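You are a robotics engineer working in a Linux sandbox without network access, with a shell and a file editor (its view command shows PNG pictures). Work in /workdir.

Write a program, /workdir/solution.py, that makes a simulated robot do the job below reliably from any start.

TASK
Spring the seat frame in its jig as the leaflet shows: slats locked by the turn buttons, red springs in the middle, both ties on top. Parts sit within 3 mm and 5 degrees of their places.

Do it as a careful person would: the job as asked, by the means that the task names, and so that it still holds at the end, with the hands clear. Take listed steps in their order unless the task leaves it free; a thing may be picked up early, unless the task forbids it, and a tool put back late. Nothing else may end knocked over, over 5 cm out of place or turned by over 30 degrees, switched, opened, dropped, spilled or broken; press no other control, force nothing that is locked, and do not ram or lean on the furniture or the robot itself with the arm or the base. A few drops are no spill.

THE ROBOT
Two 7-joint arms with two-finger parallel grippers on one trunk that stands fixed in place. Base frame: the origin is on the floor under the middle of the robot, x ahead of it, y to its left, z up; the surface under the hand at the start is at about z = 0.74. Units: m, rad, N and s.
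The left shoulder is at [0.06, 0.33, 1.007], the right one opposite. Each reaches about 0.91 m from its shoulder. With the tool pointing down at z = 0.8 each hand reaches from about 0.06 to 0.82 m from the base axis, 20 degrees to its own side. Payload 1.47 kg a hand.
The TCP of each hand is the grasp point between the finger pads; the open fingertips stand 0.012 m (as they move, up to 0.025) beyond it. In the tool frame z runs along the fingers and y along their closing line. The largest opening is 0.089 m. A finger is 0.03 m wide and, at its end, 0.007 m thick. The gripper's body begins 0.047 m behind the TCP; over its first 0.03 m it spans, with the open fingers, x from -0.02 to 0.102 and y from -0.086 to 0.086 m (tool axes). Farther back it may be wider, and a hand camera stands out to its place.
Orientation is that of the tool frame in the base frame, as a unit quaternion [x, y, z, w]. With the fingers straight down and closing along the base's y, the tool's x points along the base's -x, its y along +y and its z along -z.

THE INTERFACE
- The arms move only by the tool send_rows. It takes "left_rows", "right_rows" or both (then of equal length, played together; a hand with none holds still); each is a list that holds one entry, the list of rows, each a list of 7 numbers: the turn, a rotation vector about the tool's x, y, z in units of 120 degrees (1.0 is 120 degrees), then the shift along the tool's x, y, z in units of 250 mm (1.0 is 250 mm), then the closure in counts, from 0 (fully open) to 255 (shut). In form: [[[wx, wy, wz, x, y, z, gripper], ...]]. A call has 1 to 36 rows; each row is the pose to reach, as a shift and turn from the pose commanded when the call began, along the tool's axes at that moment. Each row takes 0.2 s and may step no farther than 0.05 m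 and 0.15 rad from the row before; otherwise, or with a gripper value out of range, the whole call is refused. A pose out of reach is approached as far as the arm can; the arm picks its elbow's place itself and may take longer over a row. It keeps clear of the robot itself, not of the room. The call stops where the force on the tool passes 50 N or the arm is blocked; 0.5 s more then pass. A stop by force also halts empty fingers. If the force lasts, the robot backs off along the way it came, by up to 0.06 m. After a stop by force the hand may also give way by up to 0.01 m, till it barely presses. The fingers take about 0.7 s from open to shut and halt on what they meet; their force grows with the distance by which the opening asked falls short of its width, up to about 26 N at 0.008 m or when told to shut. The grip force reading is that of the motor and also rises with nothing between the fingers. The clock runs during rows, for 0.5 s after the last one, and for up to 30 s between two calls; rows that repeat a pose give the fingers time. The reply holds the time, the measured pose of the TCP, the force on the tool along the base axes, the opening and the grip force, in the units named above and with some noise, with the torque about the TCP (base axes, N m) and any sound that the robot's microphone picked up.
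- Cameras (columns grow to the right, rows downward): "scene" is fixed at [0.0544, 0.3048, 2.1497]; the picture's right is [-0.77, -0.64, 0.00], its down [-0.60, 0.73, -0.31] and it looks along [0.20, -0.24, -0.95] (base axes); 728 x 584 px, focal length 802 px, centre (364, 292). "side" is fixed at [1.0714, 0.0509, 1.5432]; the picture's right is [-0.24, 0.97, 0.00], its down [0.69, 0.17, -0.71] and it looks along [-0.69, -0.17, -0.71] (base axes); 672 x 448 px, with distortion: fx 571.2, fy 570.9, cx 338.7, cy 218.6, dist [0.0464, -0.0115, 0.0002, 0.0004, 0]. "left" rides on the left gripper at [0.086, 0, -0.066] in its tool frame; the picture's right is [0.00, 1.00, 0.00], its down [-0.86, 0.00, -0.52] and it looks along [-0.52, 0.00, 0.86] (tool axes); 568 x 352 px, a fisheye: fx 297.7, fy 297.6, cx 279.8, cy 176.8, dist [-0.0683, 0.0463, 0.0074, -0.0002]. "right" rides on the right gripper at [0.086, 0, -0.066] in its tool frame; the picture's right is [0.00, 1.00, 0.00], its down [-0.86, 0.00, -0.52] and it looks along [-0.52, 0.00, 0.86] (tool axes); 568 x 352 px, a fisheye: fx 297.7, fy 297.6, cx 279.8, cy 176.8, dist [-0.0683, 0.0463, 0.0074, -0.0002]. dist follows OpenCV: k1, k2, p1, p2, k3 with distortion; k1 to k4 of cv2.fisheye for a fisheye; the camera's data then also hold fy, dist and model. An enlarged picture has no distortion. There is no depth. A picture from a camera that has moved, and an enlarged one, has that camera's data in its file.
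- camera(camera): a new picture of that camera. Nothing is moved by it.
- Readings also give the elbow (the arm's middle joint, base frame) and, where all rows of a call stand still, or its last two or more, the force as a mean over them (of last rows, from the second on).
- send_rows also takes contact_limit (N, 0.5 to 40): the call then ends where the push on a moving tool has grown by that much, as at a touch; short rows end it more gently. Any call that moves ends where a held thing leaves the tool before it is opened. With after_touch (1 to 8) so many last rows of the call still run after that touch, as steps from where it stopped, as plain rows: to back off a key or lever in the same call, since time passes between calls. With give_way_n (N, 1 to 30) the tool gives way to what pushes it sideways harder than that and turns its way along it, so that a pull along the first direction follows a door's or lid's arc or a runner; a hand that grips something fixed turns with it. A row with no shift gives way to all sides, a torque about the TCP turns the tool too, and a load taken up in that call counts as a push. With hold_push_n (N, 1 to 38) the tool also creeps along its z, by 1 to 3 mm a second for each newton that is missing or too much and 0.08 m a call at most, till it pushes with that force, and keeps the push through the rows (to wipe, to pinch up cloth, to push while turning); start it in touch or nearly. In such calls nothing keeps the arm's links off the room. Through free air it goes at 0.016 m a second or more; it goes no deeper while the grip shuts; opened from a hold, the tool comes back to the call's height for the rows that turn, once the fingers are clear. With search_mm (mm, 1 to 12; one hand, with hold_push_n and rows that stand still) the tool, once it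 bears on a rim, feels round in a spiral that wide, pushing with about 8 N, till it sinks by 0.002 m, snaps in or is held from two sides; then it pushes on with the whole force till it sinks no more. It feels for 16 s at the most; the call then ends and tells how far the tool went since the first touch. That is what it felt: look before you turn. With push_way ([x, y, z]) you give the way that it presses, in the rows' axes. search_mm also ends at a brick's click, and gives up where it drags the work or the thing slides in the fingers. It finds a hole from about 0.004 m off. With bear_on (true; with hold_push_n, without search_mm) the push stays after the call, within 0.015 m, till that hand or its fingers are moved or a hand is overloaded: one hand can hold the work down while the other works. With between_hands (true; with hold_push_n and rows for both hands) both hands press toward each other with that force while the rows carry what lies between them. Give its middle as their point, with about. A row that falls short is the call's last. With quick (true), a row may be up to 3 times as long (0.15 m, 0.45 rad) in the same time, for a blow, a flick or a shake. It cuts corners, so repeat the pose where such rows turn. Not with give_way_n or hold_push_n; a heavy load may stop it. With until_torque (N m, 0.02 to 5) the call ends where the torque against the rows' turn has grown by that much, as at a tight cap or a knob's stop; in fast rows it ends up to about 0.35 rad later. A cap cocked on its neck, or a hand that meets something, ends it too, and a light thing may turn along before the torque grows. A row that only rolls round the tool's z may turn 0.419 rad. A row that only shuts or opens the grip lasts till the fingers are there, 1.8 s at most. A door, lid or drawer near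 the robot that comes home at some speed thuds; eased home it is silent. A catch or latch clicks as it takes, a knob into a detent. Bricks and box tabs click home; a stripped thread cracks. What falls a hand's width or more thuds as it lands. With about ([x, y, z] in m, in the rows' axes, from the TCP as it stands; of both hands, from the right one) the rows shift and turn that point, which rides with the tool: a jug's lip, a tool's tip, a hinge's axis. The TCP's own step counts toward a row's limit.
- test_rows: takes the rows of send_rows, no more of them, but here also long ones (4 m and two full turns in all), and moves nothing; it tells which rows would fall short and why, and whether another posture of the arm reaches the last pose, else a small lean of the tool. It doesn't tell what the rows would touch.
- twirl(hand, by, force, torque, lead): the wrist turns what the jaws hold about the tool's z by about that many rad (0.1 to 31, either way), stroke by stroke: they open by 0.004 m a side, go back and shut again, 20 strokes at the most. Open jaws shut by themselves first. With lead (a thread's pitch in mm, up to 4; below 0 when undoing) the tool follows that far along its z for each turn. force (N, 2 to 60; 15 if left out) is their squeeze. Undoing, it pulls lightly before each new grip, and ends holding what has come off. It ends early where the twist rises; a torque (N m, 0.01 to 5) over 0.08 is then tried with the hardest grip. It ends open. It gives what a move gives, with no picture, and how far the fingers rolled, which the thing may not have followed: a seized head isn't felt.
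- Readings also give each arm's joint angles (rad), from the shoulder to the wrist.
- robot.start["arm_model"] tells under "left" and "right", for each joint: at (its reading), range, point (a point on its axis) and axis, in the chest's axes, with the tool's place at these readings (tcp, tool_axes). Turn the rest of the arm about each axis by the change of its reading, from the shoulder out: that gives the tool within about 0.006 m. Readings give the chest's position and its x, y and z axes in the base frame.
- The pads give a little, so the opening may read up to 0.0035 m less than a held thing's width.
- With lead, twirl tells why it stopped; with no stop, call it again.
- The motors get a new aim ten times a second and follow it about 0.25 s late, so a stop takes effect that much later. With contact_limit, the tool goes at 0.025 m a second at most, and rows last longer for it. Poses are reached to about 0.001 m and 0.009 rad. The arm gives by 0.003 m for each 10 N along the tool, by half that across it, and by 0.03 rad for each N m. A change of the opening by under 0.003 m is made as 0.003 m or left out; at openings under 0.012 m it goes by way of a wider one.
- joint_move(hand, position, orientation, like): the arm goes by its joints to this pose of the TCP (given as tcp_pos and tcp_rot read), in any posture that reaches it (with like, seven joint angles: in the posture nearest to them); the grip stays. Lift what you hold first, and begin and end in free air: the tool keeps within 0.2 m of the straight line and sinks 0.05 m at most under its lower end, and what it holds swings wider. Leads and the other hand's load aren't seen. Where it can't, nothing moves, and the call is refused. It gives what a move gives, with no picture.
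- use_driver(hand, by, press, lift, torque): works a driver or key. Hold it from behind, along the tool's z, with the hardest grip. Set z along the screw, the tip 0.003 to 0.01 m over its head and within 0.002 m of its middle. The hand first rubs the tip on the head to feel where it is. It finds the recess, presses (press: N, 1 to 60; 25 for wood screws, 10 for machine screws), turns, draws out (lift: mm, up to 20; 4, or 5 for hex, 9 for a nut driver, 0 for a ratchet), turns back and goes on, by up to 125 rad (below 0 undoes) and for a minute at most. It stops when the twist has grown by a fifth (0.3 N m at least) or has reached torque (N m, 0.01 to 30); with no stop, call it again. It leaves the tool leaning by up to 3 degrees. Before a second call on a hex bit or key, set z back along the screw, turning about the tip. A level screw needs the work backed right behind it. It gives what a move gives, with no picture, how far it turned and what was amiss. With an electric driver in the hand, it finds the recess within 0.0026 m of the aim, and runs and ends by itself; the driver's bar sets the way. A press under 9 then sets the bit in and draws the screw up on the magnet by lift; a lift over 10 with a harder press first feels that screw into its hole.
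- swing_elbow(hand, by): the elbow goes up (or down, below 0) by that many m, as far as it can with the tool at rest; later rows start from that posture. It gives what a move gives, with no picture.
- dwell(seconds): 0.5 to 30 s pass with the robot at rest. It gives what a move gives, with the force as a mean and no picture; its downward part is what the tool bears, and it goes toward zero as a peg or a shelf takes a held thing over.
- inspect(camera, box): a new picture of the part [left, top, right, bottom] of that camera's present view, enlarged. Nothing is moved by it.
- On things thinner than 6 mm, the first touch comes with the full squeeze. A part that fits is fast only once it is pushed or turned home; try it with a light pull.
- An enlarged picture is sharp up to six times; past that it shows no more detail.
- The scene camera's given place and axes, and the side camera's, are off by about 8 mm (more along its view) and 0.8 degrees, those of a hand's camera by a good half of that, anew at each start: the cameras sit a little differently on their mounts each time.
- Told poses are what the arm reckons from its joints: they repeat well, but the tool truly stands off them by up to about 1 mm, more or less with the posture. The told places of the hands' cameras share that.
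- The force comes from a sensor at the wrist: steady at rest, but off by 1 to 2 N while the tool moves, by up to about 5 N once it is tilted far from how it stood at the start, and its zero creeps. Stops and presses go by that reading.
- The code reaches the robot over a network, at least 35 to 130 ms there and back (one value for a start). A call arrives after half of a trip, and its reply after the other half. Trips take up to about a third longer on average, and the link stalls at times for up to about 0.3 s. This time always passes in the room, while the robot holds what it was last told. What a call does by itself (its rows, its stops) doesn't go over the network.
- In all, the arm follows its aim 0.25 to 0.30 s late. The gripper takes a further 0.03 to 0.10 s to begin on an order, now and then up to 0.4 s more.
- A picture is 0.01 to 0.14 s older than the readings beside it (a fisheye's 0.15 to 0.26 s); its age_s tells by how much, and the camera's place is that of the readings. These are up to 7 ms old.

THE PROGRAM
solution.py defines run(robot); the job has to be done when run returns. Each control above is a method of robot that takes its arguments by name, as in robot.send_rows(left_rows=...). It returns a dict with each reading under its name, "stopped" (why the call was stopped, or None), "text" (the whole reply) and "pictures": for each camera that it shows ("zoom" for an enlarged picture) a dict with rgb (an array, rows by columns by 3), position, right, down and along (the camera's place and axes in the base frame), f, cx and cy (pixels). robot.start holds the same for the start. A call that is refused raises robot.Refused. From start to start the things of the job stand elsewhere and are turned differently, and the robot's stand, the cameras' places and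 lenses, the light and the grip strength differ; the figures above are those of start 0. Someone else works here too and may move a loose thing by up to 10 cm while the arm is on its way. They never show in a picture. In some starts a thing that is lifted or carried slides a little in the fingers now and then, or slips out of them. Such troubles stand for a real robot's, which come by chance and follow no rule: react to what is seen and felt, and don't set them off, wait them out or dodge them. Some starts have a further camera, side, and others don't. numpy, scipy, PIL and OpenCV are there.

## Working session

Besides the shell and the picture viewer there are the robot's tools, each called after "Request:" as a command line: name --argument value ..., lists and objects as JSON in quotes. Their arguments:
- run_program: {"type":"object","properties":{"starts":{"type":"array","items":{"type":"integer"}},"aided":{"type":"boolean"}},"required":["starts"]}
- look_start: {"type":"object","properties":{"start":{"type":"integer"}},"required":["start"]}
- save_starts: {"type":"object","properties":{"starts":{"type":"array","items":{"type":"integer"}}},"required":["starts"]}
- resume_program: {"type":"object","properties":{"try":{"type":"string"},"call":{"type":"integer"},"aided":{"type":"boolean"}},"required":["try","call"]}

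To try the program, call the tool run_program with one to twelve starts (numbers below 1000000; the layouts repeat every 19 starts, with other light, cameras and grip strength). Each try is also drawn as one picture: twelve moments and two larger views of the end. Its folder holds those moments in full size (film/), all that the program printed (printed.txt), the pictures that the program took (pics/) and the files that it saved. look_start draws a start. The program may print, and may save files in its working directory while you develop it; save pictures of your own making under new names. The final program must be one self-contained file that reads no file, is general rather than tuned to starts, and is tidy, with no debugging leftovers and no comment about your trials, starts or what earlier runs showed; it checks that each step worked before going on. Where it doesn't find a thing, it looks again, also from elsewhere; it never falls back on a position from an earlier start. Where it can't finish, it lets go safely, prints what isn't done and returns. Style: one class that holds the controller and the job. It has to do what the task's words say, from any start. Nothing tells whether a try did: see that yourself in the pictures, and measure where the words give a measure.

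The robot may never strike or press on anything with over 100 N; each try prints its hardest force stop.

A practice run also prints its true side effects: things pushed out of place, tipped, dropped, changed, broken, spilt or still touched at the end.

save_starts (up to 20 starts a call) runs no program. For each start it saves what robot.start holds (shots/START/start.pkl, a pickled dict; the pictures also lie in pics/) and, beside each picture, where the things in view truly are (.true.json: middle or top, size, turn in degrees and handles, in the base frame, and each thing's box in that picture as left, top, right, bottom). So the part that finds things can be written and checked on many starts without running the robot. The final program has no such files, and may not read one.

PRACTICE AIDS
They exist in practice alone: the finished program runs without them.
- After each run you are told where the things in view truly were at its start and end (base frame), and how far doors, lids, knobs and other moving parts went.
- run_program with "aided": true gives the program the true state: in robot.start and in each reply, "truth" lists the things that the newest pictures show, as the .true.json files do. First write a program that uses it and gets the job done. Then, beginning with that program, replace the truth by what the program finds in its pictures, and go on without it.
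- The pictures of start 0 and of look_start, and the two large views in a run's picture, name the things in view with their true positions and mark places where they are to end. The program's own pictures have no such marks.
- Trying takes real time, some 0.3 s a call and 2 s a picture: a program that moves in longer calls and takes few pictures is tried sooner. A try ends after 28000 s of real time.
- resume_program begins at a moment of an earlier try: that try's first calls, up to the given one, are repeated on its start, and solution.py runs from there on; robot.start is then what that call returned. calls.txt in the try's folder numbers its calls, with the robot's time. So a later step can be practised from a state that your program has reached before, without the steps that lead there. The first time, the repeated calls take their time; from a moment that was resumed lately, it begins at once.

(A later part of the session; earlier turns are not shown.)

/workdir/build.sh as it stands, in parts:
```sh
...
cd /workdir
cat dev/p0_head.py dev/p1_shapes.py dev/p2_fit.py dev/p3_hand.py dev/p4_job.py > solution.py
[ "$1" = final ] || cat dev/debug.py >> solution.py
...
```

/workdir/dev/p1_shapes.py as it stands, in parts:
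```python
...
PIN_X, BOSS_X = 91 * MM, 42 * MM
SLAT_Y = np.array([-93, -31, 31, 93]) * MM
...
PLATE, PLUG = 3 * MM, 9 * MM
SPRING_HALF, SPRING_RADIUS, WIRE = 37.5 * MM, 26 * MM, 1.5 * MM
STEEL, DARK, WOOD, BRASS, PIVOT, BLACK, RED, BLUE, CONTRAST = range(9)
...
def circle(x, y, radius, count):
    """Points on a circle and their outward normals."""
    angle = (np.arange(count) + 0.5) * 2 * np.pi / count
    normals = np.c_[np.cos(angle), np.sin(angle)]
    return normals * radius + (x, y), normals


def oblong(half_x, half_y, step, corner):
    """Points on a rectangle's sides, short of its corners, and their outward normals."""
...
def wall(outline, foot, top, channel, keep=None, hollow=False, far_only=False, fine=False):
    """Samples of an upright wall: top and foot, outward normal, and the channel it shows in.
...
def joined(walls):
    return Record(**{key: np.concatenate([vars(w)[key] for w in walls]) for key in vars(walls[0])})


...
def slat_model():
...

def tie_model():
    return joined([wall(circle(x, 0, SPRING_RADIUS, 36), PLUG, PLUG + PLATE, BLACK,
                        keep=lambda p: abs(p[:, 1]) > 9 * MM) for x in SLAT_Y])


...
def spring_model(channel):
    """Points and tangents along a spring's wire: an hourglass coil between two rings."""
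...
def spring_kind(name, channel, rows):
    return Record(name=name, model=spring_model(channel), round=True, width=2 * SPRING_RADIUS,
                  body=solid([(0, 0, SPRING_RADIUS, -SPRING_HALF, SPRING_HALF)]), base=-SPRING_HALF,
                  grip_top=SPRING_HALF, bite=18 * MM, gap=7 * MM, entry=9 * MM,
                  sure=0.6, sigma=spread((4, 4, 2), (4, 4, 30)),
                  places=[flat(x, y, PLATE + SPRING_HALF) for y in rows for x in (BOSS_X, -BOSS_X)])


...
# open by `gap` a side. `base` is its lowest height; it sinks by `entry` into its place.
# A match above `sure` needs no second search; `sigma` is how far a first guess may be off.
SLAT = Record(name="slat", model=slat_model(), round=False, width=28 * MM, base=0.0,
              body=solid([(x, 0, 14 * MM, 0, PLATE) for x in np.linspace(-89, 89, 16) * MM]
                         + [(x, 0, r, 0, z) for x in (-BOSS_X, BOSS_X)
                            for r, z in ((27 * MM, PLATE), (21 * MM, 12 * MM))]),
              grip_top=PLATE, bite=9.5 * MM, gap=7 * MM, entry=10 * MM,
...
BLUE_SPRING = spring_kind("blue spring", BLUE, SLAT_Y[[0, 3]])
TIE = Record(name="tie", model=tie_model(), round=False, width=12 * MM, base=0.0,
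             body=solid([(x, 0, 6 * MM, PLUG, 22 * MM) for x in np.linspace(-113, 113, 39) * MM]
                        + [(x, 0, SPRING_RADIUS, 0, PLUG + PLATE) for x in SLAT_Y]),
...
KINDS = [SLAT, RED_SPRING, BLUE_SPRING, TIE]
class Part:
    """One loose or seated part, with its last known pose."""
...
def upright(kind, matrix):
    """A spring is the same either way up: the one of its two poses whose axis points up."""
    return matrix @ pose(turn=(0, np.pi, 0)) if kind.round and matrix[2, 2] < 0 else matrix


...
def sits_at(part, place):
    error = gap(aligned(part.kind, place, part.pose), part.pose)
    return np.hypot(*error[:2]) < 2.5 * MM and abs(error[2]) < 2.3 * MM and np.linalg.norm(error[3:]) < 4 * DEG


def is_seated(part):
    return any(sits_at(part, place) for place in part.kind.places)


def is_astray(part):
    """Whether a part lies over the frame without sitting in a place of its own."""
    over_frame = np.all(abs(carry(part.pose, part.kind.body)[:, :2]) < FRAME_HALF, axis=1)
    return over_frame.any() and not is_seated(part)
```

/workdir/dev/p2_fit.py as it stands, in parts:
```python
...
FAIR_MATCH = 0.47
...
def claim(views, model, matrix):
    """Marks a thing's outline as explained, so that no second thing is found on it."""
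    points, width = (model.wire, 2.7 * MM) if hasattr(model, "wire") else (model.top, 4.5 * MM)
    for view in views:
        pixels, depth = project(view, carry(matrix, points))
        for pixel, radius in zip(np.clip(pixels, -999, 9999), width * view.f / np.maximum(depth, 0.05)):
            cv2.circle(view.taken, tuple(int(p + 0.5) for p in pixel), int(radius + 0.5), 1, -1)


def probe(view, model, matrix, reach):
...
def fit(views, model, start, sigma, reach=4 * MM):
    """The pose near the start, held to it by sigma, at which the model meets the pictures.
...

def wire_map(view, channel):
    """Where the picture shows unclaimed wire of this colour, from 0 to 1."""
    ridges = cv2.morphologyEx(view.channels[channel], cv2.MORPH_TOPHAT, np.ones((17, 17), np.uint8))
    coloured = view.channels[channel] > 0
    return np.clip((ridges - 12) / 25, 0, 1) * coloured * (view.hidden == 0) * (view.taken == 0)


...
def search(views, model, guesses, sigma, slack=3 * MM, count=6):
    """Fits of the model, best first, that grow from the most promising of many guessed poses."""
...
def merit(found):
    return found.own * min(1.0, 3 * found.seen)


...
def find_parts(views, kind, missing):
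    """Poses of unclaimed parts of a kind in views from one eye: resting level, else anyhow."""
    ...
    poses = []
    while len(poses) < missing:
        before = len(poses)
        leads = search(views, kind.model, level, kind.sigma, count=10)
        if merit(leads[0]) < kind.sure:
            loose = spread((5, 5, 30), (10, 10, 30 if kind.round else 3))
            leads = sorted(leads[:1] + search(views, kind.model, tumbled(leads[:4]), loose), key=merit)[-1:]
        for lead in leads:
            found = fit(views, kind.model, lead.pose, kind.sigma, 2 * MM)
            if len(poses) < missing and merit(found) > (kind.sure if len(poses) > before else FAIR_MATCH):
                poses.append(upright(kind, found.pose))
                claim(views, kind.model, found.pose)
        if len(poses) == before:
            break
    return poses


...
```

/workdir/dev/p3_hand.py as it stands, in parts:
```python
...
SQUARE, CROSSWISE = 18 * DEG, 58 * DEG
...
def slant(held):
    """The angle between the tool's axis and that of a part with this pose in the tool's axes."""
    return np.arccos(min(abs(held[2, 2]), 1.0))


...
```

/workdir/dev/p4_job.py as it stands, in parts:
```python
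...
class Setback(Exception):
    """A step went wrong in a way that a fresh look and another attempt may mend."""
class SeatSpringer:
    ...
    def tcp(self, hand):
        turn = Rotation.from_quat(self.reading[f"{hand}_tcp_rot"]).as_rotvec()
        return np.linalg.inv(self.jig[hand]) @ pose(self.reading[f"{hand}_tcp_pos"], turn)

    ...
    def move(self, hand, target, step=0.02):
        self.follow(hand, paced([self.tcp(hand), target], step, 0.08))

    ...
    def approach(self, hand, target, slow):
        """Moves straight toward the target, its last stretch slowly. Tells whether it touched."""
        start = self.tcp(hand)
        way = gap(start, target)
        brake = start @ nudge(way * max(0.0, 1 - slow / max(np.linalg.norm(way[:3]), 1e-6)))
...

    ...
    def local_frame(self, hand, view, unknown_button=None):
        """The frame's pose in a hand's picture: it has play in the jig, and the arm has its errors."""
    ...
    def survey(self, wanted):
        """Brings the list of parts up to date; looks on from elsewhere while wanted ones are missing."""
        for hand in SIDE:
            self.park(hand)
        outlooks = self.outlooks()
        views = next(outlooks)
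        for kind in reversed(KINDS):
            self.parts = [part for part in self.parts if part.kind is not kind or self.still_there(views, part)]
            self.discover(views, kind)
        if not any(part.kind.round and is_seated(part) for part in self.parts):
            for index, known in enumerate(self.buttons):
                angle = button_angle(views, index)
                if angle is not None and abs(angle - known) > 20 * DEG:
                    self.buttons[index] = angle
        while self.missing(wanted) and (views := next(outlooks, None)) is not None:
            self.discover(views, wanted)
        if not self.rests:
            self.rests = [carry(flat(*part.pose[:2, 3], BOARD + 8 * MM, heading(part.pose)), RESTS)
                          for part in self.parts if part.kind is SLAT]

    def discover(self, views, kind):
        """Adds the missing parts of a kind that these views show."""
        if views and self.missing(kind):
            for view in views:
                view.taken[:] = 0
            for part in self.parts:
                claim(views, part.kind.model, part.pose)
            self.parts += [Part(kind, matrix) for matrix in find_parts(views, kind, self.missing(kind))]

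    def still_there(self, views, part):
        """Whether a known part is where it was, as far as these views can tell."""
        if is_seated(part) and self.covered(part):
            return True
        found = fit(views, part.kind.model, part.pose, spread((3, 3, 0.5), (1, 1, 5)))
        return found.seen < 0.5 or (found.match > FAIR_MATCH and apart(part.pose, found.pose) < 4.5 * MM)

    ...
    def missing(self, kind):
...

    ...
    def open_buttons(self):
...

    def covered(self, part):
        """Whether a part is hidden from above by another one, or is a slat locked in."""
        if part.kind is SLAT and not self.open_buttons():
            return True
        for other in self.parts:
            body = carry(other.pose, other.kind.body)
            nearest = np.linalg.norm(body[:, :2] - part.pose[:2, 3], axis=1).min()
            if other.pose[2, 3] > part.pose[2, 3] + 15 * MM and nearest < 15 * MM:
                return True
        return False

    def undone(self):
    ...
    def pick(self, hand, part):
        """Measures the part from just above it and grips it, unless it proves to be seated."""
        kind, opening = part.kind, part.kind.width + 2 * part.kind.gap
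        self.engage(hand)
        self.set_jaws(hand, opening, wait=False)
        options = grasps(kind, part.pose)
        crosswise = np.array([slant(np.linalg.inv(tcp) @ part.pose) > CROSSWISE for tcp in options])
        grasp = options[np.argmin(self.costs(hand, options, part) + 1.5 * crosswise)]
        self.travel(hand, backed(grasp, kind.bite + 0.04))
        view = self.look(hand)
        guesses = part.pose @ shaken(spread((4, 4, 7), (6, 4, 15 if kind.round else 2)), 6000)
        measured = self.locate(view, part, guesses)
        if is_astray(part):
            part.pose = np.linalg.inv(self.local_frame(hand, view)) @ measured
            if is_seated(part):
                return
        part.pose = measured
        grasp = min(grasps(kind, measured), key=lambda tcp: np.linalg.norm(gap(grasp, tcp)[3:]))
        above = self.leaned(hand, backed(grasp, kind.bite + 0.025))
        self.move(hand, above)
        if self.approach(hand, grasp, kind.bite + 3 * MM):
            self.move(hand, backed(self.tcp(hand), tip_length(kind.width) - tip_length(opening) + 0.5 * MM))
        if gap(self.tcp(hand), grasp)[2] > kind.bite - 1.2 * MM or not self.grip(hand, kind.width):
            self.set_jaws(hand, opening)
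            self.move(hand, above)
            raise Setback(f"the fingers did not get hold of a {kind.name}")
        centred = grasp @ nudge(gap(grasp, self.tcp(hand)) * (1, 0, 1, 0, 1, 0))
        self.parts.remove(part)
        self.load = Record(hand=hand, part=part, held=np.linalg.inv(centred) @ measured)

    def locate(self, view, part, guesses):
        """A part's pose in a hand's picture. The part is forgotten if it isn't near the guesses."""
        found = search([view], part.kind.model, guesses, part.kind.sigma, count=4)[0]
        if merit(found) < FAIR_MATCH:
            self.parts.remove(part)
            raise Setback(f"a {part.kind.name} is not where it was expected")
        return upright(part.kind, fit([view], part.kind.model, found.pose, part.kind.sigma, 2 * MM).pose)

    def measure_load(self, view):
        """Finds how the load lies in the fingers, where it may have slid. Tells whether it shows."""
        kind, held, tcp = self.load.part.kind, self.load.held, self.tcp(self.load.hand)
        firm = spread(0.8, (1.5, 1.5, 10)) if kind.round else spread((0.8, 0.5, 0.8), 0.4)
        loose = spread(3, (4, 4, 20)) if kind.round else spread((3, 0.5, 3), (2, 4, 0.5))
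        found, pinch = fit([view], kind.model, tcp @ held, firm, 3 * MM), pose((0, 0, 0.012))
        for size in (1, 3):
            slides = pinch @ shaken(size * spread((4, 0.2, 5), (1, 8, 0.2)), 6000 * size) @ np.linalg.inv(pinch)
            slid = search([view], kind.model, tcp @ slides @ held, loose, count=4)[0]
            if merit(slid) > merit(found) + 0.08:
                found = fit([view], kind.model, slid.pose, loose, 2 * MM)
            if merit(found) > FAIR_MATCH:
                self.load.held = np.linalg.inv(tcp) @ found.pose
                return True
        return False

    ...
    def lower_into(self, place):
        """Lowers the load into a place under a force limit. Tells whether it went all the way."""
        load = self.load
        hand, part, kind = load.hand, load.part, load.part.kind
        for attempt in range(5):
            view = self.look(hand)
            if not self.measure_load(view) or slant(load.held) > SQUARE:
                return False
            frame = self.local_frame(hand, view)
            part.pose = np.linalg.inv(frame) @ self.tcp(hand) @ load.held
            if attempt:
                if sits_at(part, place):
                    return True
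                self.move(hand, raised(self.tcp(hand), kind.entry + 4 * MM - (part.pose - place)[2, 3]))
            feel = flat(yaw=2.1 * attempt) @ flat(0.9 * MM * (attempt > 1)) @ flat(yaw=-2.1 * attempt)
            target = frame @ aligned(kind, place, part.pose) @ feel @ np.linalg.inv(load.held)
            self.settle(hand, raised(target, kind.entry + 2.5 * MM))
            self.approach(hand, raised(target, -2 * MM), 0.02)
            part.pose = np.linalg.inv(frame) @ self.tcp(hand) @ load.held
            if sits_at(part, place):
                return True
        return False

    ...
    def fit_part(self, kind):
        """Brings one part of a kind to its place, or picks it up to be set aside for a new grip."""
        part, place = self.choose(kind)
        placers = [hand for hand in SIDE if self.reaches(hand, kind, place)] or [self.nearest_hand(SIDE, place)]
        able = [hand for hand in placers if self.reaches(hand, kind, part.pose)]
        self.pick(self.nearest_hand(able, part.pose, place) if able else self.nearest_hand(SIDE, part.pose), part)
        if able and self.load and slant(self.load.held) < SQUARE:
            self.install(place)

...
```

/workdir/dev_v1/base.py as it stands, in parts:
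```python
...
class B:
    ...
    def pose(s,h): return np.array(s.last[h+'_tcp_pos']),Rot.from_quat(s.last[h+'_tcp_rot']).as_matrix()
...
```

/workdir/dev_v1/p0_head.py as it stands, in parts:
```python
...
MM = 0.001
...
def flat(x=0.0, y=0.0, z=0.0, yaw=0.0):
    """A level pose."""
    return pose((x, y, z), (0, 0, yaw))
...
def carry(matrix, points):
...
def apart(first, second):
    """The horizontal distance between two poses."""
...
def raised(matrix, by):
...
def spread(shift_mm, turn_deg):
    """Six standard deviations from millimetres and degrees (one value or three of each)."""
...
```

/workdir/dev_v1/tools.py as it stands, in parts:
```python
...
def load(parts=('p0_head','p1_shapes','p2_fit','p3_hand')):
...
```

```bash
cd /workdir; for s in 5 6 9 16 3; do echo == $s; awk '/PICK/{k=$5; h=$4} /released/ && k!="slat"{print h,k,$4,$5,$6,$7,$8} k=="tie" && /approach|settle|  load|frame/{print "       ",$3,$4,$5,$6,$7,$8,$9,$10,$11,$12,$13,$14}' runs/013_start$s/log.txt | cut -c1-110; done
```

```text
== 5
left red (42.2 -31.2 40.5 y74.0 t0.3)
left red (-41.5 -31.4 40.2 y30.1 t0.2)
left red (41.6 30.1 40.7 y62.0 t0.0)
left red (-41.4 31.0 40.1 y-11.2 t0.2)
left blue (41.8 -93.3 40.4 y-109.5 t0.2)
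left blue (-41.7 -93.2 40.4 y-86.6 t0.4)
left blue (42.6 93.7 40.5 y159.2 t0.2)
left blue (-41.5 93.4 40.5 y-49.8 t0.5)
        approach False [-0.5 -0.0 0.2 -4.1 -2.4 0.9] F [-0.5, -0.1, 0.2]
        load True moved [0.6 -0.3 0.2 0.6 -0.6 5.3] 0.86 0.69 seen
        frame [0.3 -0.4 0.6 -1.1 -1.0 5.8]     
        settle [-0.2 -0.1 0.5 5.2 1.9 -6.9]     
        approach True [0.3 -0.5 1.8 -1.9 -2.4 3.0] F [-0.5, -0.6, 0.5]
        frame [0.2 -0.4 0.7 -1.1 -1.0 6.3]     
left tie (43.0 -0.5 68.3 y-89.8 t0.4)
        approach False [-0.6 -0.5 -0.0 -0.8 -3.9 -1.3] F [0.3, -0.5, -0.1]
        load True moved [0.8 0.3 0.0 -0.5 1.4 -0.2] 0.65 0.49 seen
        frame [0.1 -0.3 0.3 -0.3 0.2 5.6]     
        settle [0.9 0.5 -0.1 -2.1 2.2 1.0]     
        approach False [-0.4 -0.5 1.4 3.6 -0.6 2.5] F [-0.5, -1.3, 3.7]
        frame [0.2 -0.4 0.3 -0.3 0.3 6.4]     
right tie (-43.5 0.4 68.0 y89.7 t1.0)
        ## The seat frame is sprung. | 0.88 0.88 seen 0.68 
== 6
left red (42.4 -31.3 40.5 y67.3 t0.2)
left red (-41.6 -31.0 40.0 y29.9 t0.2)
left red (42.3 30.8 40.6 y73.1 t0.1)
left red (-42.6 30.5 40.0 y-11.2 t0.1)
left blue (42.6 -93.1 40.3 y-110.2 t0.1)
left blue (-41.7 -92.9 40.2 y-86.7 t0.1)
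left blue (42.2 93.0 40.6 y161.7 t0.1)
left blue (-42.3 92.9 40.2 y-46.2 t0.1)
        approach False [-0.0 0.4 0.4 -5.7 -1.2 -4.8] F [-0.3, 0.7, 0.0]
        approach False [-0.6 0.6 0.5 5.3 1.5 2.2] F [-0.4, 0.7, -0.1]
        load True moved [-0.4 0.7 0.1 -1.1 -1.3 5.7] 0.70 0.66 seen
        frame [0.4 -1.7 0.7 1.1 0.0 -7.2]     
        settle [0.3 0.1 -0.4 -6.1 -2.7 0.2]     
        approach False [-0.1 -0.6 1.2 2.4 -2.7 0.2] F [-0.2, 0.1, 0.4]
        frame [0.3 -1.8 0.8 1.3 -0.1 -7.1]     
left tie (41.5 0.0 67.5 y-90.0 t0.4)
        approach False [0.6 -0.3 0.1 -6.8 -3.0 -0.8] F [-0.6, 0.0, 0.4]
        load True moved [-1.5 0.5 -0.1 -0.9 -0.9 -3.4] 0.61 0.45 seen
        frame [0.0 -0.5 0.8 -0.2 0.3 -3.3]     
        settle [0.4 -0.2 0.3 3.0 -2.9 -0.2]     
        approach False [-0.1 0.6 1.3 -11.2 2.7 -1.6] F [0.0, -0.1, 1.8]
        frame [0.2 -0.6 1.0 -0.2 0.4 -3.9]     
right tie (-43.7 0.4 67.5 y90.3 t0.6)
        ## The seat frame is sprung. | 0.79 0.77 seen 0.67 
== 9
left red (-41.5 -31.5 39.9 y27.6 t0.3)
left red (43.0 -31.2 40.2 y72.7 t0.2)
left red (41.8 31.0 40.8 y53.5 t0.2)
left red (-42.2 31.1 40.2 y-11.4 t0.1)
left blue (-41.6 -93.6 40.0 y-108.4 t0.2)
right blue (41.9 -92.7 39.8 y-148.7 t0.1)
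left blue (41.9 92.9 40.0 y103.3 t0.2)
left blue (-41.4 93.3 39.7 y-42.4 t0.2)
        approach False [0.2 0.3 0.4 -2.2 -4.6 -0.8] F [-0.9, -0.5, 1.4]
        load True moved [0.5 0.7 -0.0 -1.0 1.3 4.9] 0.83 0.56 seen
        frame [-0.2 -0.1 -0.2 0.2 -0.9 -4.7]     
        settle [-0.1 -0.6 -0.3 -2.3 -4.2 3.3]     
        approach False [-0.0 -0.2 1.5 -3.6 2.8 -5.2] F [-0.8, -0.4, 1.0]
        frame [-0.3 -0.2 0.2 0.6 -1.0 -1.1]     
left tie (40.0 -0.9 68.4 y-89.9 t1.3)
        approach False [0.3 -0.1 0.3 5.6 -2.1 1.7] F [0.2, 0.5, -0.3]
        load True moved [0.9 1.3 0.4 -58.9 21.8 -1.7] 0.70 0.56 seen
        frame [-0.2 -0.4 0.2 0.2 0.0 0.7]     
        settle [-0.2 0.0 0.1 -1.8 -2.8 -2.5]     
        approach True [-0.9 0.0 3.0 1.0 11.4 -0.1] F [0.4, 0.4, -1.1]
        frame [-0.0 -0.2 0.1 0.2 0.0 0.4]     
right tie (-41.2 0.2 67.5 y90.2 t0.3)
        ## The seat frame is sprung. | 0.82 0.82 seen 0.66 
== 16
left red (-164.4 130.3 7.0 y72.6 t0.2)
right red (42.4 -31.1 40.4 y68.0 t0.2)
left red (-41.9 -31.2 39.8 y28.7 t0.2)
left red (-41.3 31.4 40.3 y57.5 t0.1)
right red (42.1 31.5 40.1 y55.3 t0.3)
right blue (-42.1 -93.0 40.1 y-37.4 t0.2)
left blue (42.1 93.1 40.1 y103.0 t0.2)
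left blue (-42.0 92.9 39.5 y-53.8 t0.3)
left blue (-54.4 231.1 6.9 y-172.2 t0.1)
right blue (42.2 -92.8 40.0 y131.8 t0.2)
        approach False [-0.3 -0.5 0.5 4.4 1.4 -3.9] F [-0.9, 1.5, 3.5]
        load True moved [0.7 -0.6 -0.4 0.9 2.4 -5.4] 0.88 0.76 seen
        frame [-0.7 -0.9 -1.1 -0.4 -1.1 -2.8]     
        settle [-0.3 -0.3 -0.4 -1.1 -5.8 -0.7]     
        approach False [0.2 0.2 1.0 4.6 -0.1 -0.7] F [-0.1, 1.1, 0.7]
        frame [-0.5 -0.9 -0.9 -0.4 -1.2 -3.0]     
right tie (42.2 0.0 67.9 y-90.0 t0.4)
        approach False [-0.2 -0.7 0.4 3.2 -1.1 3.1] F [0.0, 0.4, 2.7]
        load True moved [0.6 -0.8 0.3 0.5 -0.8 6.9] 0.67 0.44 seen
        frame [-0.5 -1.2 0.0 -0.4 -0.3 -2.7]     
        settle [-0.1 0.3 -0.0 2.2 -1.1 6.0]     
        approach False [-0.6 0.3 1.5 -3.4 -3.9 -3.9] F [0.6, 1.0, 1.9]
        frame [-0.7 -1.4 0.2 -0.3 -0.2 -2.0]     
left tie (-39.7 -0.6 68.8 y89.7 t0.6)
        ## The seat frame is sprung. | 0.68 0.67 seen 0.67 
== 3
left red (-41.4 -31.1 40.4 y78.0 t0.2)
right red (43.1 -30.6 40.3 y27.6 t0.2)
left red (-41.8 31.4 40.5 y170.3 t0.2)
right red (42.2 30.7 39.9 y52.3 t0.1)
right blue (-41.1 -93.1 39.9 y-148.6 t0.1)
left blue (-53.8 230.4 7.0 y167.2 t0.1)
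right blue (42.4 -92.4 40.2 y131.3 t0.2)
left blue (42.1 92.7 40.5 y-152.4 t0.1)
left blue (-42.3 93.2 40.4 y-48.6 t0.2)
        approach False [-0.4 0.4 0.4 2.5 1.9 -2.2] F [-0.5, -0.7, 0.4]
        load True moved [1.4 1.3 2.0 49.9 20.4 -6.5] 0.80 0.72 seen
        frame [0.0 -0.0 -0.0 0.5 -0.5 1.0]     
        settle [0.3 0.0 0.5 1.7 0.9 6.8]     
        approach True [0.1 -0.2 5.1 -5.2 8.2 -4.4] F [-0.6, -0.4, -0.4]
        load True moved [-0.0 0.3 -0.6 -0.2 2.7 0.7] 0.73 0.68 seen
        frame [-0.1 0.0 -0.2 0.6 -0.6 0.9]     
        settle [-0.4 -0.4 -0.5 -3.6 -1.7 -3.7]     
        approach True [-0.1 -0.0 3.7 0.5 10.9 2.3] F [-0.8, -0.4, 0.3]
        frame [-0.0 0.1 0.0 0.7 -0.5 1.2]     
right tie (41.8 -0.3 68.2 y90.2 t0.9)
        approach False [-0.6 0.4 1.0 -1.5 -6.5 -2.4] F [0.2, -0.5, 0.9]
        load True moved [-0.0 0.0 0.2 0.1 -0.1 3.1] 0.68 0.64 seen
        frame [-0.4 0.3 -0.1 0.3 -0.5 2.0]     
        settle [-0.1 -0.3 0.3 -2.3 -4.5 1.7]     
        approach False [-0.5 0.8 1.2 0.5 -1.6 0.3] F [0.2, -0.5, 1.4]
        frame [-0.3 0.1 -0.0 0.5 -0.6 3.8]     
left tie (-39.4 -0.4 68.9 y-90.2 t0.4)
        frame [0.3 -0.1 0.1 0.6 -0.5 2.9]     
        ## The seat frame is sprung. | 0.90 0.89 seen 0.71 
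```

```bash
cd /workdir; cat runs/013_start*/log.txt runs/011_start*/log.txt | awk '/PICK/{k=$5} /locate/{print k,"loc",$(NF-3)} /  load /{print k,"load",$(NF-3)}' | sort -k1,1 -k2,2 -k3,3n | awk '{key=$1" "$2; a[key]=a[key]" "$3} END{for(k in a){n=split(a[k],b," "); print k,n,":",b[1],b[2],b[3],b[4],b[5],b[6],"... med",b[int(n/2)]}}'; grep -h "##" runs/013_start*/log.txt | cut -c1-150 | grep -v sprung
```

```text
slat load 32 : 0.82 0.83 0.85 0.85 0.85 0.85 ... med 0.88
blue load 34 : 0.68 0.69 0.73 0.77 0.77 0.78 ... med 0.81
slat loc 116 : 0.86 0.86 0.86 0.87 0.88 0.88 ... med 0.96
blue loc 107 : 0.73 0.73 0.73 0.73 0.73 0.73 ... med 0.79
red loc 119 : 0.69 0.71 0.71 0.71 0.71 0.72 ... med 0.76
tie loc 51 : 0.53 0.58 0.60 0.61 0.62 0.62 ... med 0.84
tie load 15 : 0.49 0.61 0.65 0.67 0.68 0.70 ... med 0.70
red load 34 : 0.73 0.73 0.74 0.74 0.75 0.75 ... med 0.79
[338 636s] ## Setback: a tie slipped out of the fingers | 0.65 0.65 seen 0.71
[401 779s] ## Setback: a red spring can't be found | 0.66 0.66 seen 0.71
[431 828s] ## Setback: a red spring can't be found | 0.00 0.00 seen 1.00
[461 878s] ## Setback: a red spring can't be found | 0.00 0.00 seen 1.00
[491 927s] ## Setback: a red spring can't be found | 0.00 0.00 seen 1.00
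[521 979s] ## Setback: a red spring can't be found | 0.00 0.00 seen 1.00
[551 1029s] ## Setback: a red spring can't be found | 0.00 0.00 seen 1.00
[581 1079s] ## Setback: a red spring can't be found | 0.00 0.00 seen 1.00
[611 1128s] ## Setback: a red spring can't be found | 0.00 0.00 seen 1.00
[641 1178s] ## Setback: a red spring can't be found | 0.00 0.00 seen 1.00
[643 1185s] ## Not done: 2 x red spring, 2 x blue spring | 0.00 0.00 seen 1.00
[348 691s] ## Setback: a tie is not where it was expected | 0.26 0.26 seen 0.68
[357 713s] ## Setback: a tie is not where it was expected | 0.19 0.19 seen 0.69
[366 736s] ## Setback: a tie is not where it was expected | 0.22 0.21 seen 0.66
[376 762s] ## Setback: a tie is not where it was expected | 0.42 0.42 seen 0.71
[387 792s] ## Setback: a tie is not where it was expected | 0.39 0.29 seen 0.68
[397 817s] ## Setback: a tie is not where it was expected | 0.26 0.22 seen 0.70
[407 842s] ## Setback: a tie is not where it was expected | 0.40 0.40 seen 0.69
[417 867s] ## Setback: a tie is not where it was expected | 0.24 0.20 seen 0.71
[427 892s] ## Setback: a tie is not where it was expected | 0.43 0.42 seen 0.69
[437 917s] ## Setback: a tie is not where it was expected | 0.23 0.22 seen 0.73
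[439 923s] ## Not done: 1 x tie | 0.23 0.22 seen 0.73
[282 550s] ## Setback: a blue spring is not where it was expected | 0.03 0.02 seen 1.00
[45 104s] ## Setback: a slat slipped out of the fingers | 0.98 0.98 seen 0.96
[404 790s] ## Setback: a tie did not stay in its place | 0.68 0.68 seen 0.70
[319 598s] ## Setback: a tie slipped out of the fingers | 0.95 0.95 seen 0.72
```

```bash
cd /workdir && python3 - <<'E'
import re
def sub(path, old, new, count=1):
    s=open(path).read()
    assert s.count(old)>=1, (path, old)
    assert count!=1 or s.count(old)==1, (path, old, s.count(old))
    open(path,'w').write(s.replace(old,new))
p='dev/p1_shapes.py'
sub(p,'''def tie_model():
    return joined([wall(circle(x, 0, SPRING_RADIUS, 36), PLUG, PLUG + PLATE, BLACK,
                        keep=lambda p: abs(p[:, 1]) > 9 * MM) for x in SLAT_Y])
''','''def tie_model(close):
    """A tie's four black discs. Close up it may shine, so any edge counts, and its rib shows too."""
    discs = [wall(circle(x, 0, SPRING_RADIUS, 36), PLUG, PLUG + PLATE, CONTRAST if close else BLACK,
                  keep=lambda p: abs(p[:, 1]) > 9 * MM) for x in SLAT_Y]
    rib = wall(oblong(118 * MM, 5.7 * MM, 8 * MM, 2 * MM), 21.7 * MM, 21.7 * MM, CONTRAST)
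    return joined(discs + [rib] * close)
''')
sub(p,'''    return Record(name=name, model=spring_model(channel), round=True, width=2 * SPRING_RADIUS,
''','''    model = spring_model(channel)
    return Record(name=name, model=model, close_model=model, slack=3 * MM, pitch=0, round=True,
                  width=2 * SPRING_RADIUS,
''')
sub(p,'''# A match above `sure` needs no second search; `sigma` is how far a first guess may be off.
SLAT = Record(name="slat", model=slat_model(), round=False, width=28 * MM, base=0.0,
''','''# A match above `sure` needs no second search; `sigma` is how far a first guess may be off.
# Hand cameras search for `close_model` with this `slack`. Its outline repeats at `pitch`.
SLAT = Record(name="slat", model=slat_model(), close_model=slat_model(), slack=3 * MM, pitch=2 * BOSS_X,
              round=False, width=28 * MM, base=0.0,
''')
sub(p,'''TIE = Record(name="tie", model=tie_model(), round=False, width=12 * MM, base=0.0,
''','''TIE = Record(name="tie", model=tie_model(False), close_model=tie_model(True), slack=2 * MM, pitch=62 * MM,
             round=False, width=12 * MM, base=0.0,
''')
p='dev/p2_fit.py'
sub(p,'''def wire_map(view, channel):''','''def refit(views, model, start, sigma, pitch, reach=2 * MM):
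    """A fit near the start, or one pitch along from it where clearly more of the outline matches."""
    fits = [fit(views, model, start @ flat(shift), sigma, reach) for shift in ((0, pitch, -pitch) if pitch else (0,))]
    return max(fits, key=lambda found: found.own * found.seen * (1.08 if found is fits[0] else 1))


def wire_map(view, channel):''')
sub(p,"found = fit(views, kind.model, lead.pose, kind.sigma, 2 * MM)","found = refit(views, kind.model, lead.pose, kind.sigma, kind.pitch)")
p='dev/p4_job.py'
sub(p,'''        views = next(outlooks)
        for kind in reversed(KINDS):
            self.parts = [part for part in self.parts if part.kind is not kind or self.still_there(views, part)]
            self.discover(views, kind)
''','''        views = next(outlooks)
        for kind in reversed(KINDS):
            self.parts = [part for part in self.parts if part.kind is not kind or self.still_there(views, part)]
            self.discover(views, kind)
            while kind is wanted and self.missing(kind) and (farther := next(outlooks, None)) is not None:
                self.discover(farther, kind)
''')
sub(p,'''        while self.missing(wanted) and (views := next(outlooks, None)) is not None:
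            self.discover(views, wanted)
''','')
sub(p,'''            for view in views:
                view.taken[:] = 0
            for part in self.parts:
                claim(views, part.kind.model, part.pose)
            self.parts += [Part(kind, matrix) for matrix in find_parts(views, kind, self.missing(kind))]
''','''            for part in self.parts:
                if part.kind is kind:
                    claim(views, kind.model, part.pose)
            self.parts += [Part(kind, matrix) for matrix in find_parts(views, kind, self.missing(kind))]
            for view in views:
                view.taken[:] = 0
''')
sub(p,'''        found = fit(views, part.kind.model, part.pose, spread((3, 3, 0.5), (1, 1, 5)))
''','''        found = refit(views, part.kind.model, part.pose, spread((3, 3, 0.5), (1, 1, 5)), part.kind.pitch, 4 * MM)
''')
sub(p,'''        if part.kind is SLAT and not self.open_buttons():
            return True
        for other in self.parts:
            body = carry(other.pose, other.kind.body)
            nearest = np.linalg.norm(body[:, :2] - part.pose[:2, 3], axis=1).min()
            if other.pose[2, 3] > part.pose[2, 3] + 15 * MM and nearest < 15 * MM:
                return True
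        return False
''','''        locked_in = part.kind is SLAT and not self.open_buttons()
        return locked_in or any(lies_over(other, part) for other in self.parts)
''')
sub(p,'''        """Measures the part from just above it and grips it, unless it proves to be seated."""''',
'''        """Measures the part from just above it and grips it, unless it is seated or lies farther off."""''')
sub(p,'''        measured = self.locate(view, part, guesses)
        if is_astray(part):
            part.pose = np.linalg.inv(self.local_frame(hand, view)) @ measured
            if is_seated(part):
                return
        part.pose = measured
''','''        measured = self.locate(view, part, guesses)
        far_off, astray = apart(part.pose, measured) > 15 * MM, is_astray(part)
        part.pose = np.linalg.inv(self.local_frame(hand, view)) @ measured if astray else measured
        if far_off or is_seated(part):
            return
        if astray and any(lies_over(part, other) for other in self.parts if other.kind.round):
            self.surveyed_for = None
''')
sub(p,'''        found = search([view], part.kind.model, guesses, part.kind.sigma, count=4)[0]
        if merit(found) < FAIR_MATCH:
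            self.parts.remove(part)
            raise Setback(f"a {part.kind.name} is not where it was expected")
        return upright(part.kind, fit([view], part.kind.model, found.pose, part.kind.sigma, 2 * MM).pose)
''','''        kind = part.kind
        found = search([view], kind.close_model, guesses, kind.sigma, kind.slack, 4)[0]
        found = refit([view], kind.close_model, found.pose, kind.sigma, kind.pitch)
        if merit(found) < FAIR_MATCH:
            self.parts.remove(part)
            raise Setback(f"a {kind.name} is not where it was expected")
        return upright(kind, found.pose)
''')
sub(p,'''        found, pinch = fit([view], kind.model, tcp @ held, firm, 3 * MM), pose((0, 0, 0.012))''',
'''        found, pinch = fit([view], kind.close_model, tcp @ held, firm, 3 * MM), pose((0, 0, 0.012))''')
sub(p,"slid = search([view], kind.model, tcp @ slides @ held, loose, count=4)[0]","slid = search([view], kind.close_model, tcp @ slides @ held, loose, kind.slack, 4)[0]")
sub(p,"found = fit([view], kind.model, slid.pose, loose, 2 * MM)","found = fit([view], kind.close_model, slid.pose, loose, 2 * MM)")
sub(p,'''            self.approach(hand, raised(target, -2 * MM), 0.02)
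            part.pose = np.linalg.inv(frame) @ self.tcp(hand) @ load.held
            if sits_at(part, place):
                return True
''','''            touched = self.approach(hand, raised(target, -2 * MM), 0.02)
            part.pose = np.linalg.inv(frame) @ self.tcp(hand) @ load.held
            if sits_at(part, place):
                if not touched:
                    self.move(hand, raised(self.tcp(hand), 2 * MM))
                return True
''')
sub(p,'''        """Lowers the load into a place under a force limit. Tells whether it went all the way."""''',
'''        """Lowers the load into a place, leaving the springs slack. Tells whether it went all the way."""''')
sub(p,'''        if able and self.load and slant(self.load.held) < SQUARE:''','''        if able and self.load and self.surveyed_for and slant(self.load.held) < SQUARE:''')
p='dev/p1_shapes.py'
open(p,'a').write('''

def lies_over(upper, lower):
    nearest = np.linalg.norm(carry(upper.pose, upper.kind.body)[:, :2] - lower.pose[:2, 3], axis=1).min()
    return upper.pose[2, 3] > lower.pose[2, 3] + 15 * MM and nearest < 15 * MM
''')
E
./build.sh; grep -n "def pick" -A34 dev/p4_job.py
```

```text
368:    def pick(self, hand, part):
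369-        """Measures the part from just above it and grips it, unless it is seated or lies farther off."""
370-        kind, opening = part.kind, part.kind.width + 2 * part.kind.gap
371-        self.engage(hand)
372-        self.set_jaws(hand, opening, wait=False)
373-        options = grasps(kind, part.pose)
374-        crosswise = np.array([slant(np.linalg.inv(tcp) @ part.pose) > CROSSWISE for tcp in options])
375-        grasp = options[np.argmin(self.costs(hand, options, part) + 1.5 * crosswise)]
376-        self.travel(hand, backed(grasp, kind.bite + 0.04))
377-        view = self.look(hand)
378-        guesses = part.pose @ shaken(spread((4, 4, 7), (6, 4, 15 if kind.round else 2)), 6000)
379-        measured = self.locate(view, part, guesses)
380-        far_off, astray = apart(part.pose, measured) > 15 * MM, is_astray(part)
381-        part.pose = np.linalg.inv(self.local_frame(hand, view)) @ measured if astray else measured
382-        if far_off or is_seated(part):
383-            return
384-        if astray and any(lies_over(part, other) for other in self.parts if other.kind.round):
385-            self.surveyed_for = None
386-        grasp = min(grasps(kind, measured), key=lambda tcp: np.linalg.norm(gap(grasp, tcp)[3:]))
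387-        above = self.leaned(hand, backed(grasp, kind.bite + 0.025))
388-        self.move(hand, above)
389-        if self.approach(hand, grasp, kind.bite + 3 * MM):
390-            self.move(hand, backed(self.tcp(hand), tip_length(kind.width) - tip_length(opening) + 0.5 * MM))
391-        if gap(self.tcp(hand), grasp)[2] > kind.bite - 1.2 * MM or not self.grip(hand, kind.width):
392-            self.set_jaws(hand, opening)
393-            self.move(hand, above)
394-            raise Setback(f"the fingers did not get hold of a {kind.name}")
395-        centred = grasp @ nudge(gap(grasp, self.tcp(hand)) * (1, 0, 1, 0, 1, 0))
396-        self.parts.remove(part)
397-        self.load = Record(hand=hand, part=part, held=np.linalg.inv(centred) @ measured)
398-
399-    def locate(self, view, part, guesses):
400-        """A part's pose in a hand's picture. The part is forgotten if it isn't near the guesses."""
401-        kind = part.kind
402-        found = search([view], kind.close_model, guesses, kind.sigma, kind.slack, 4)[0]
```

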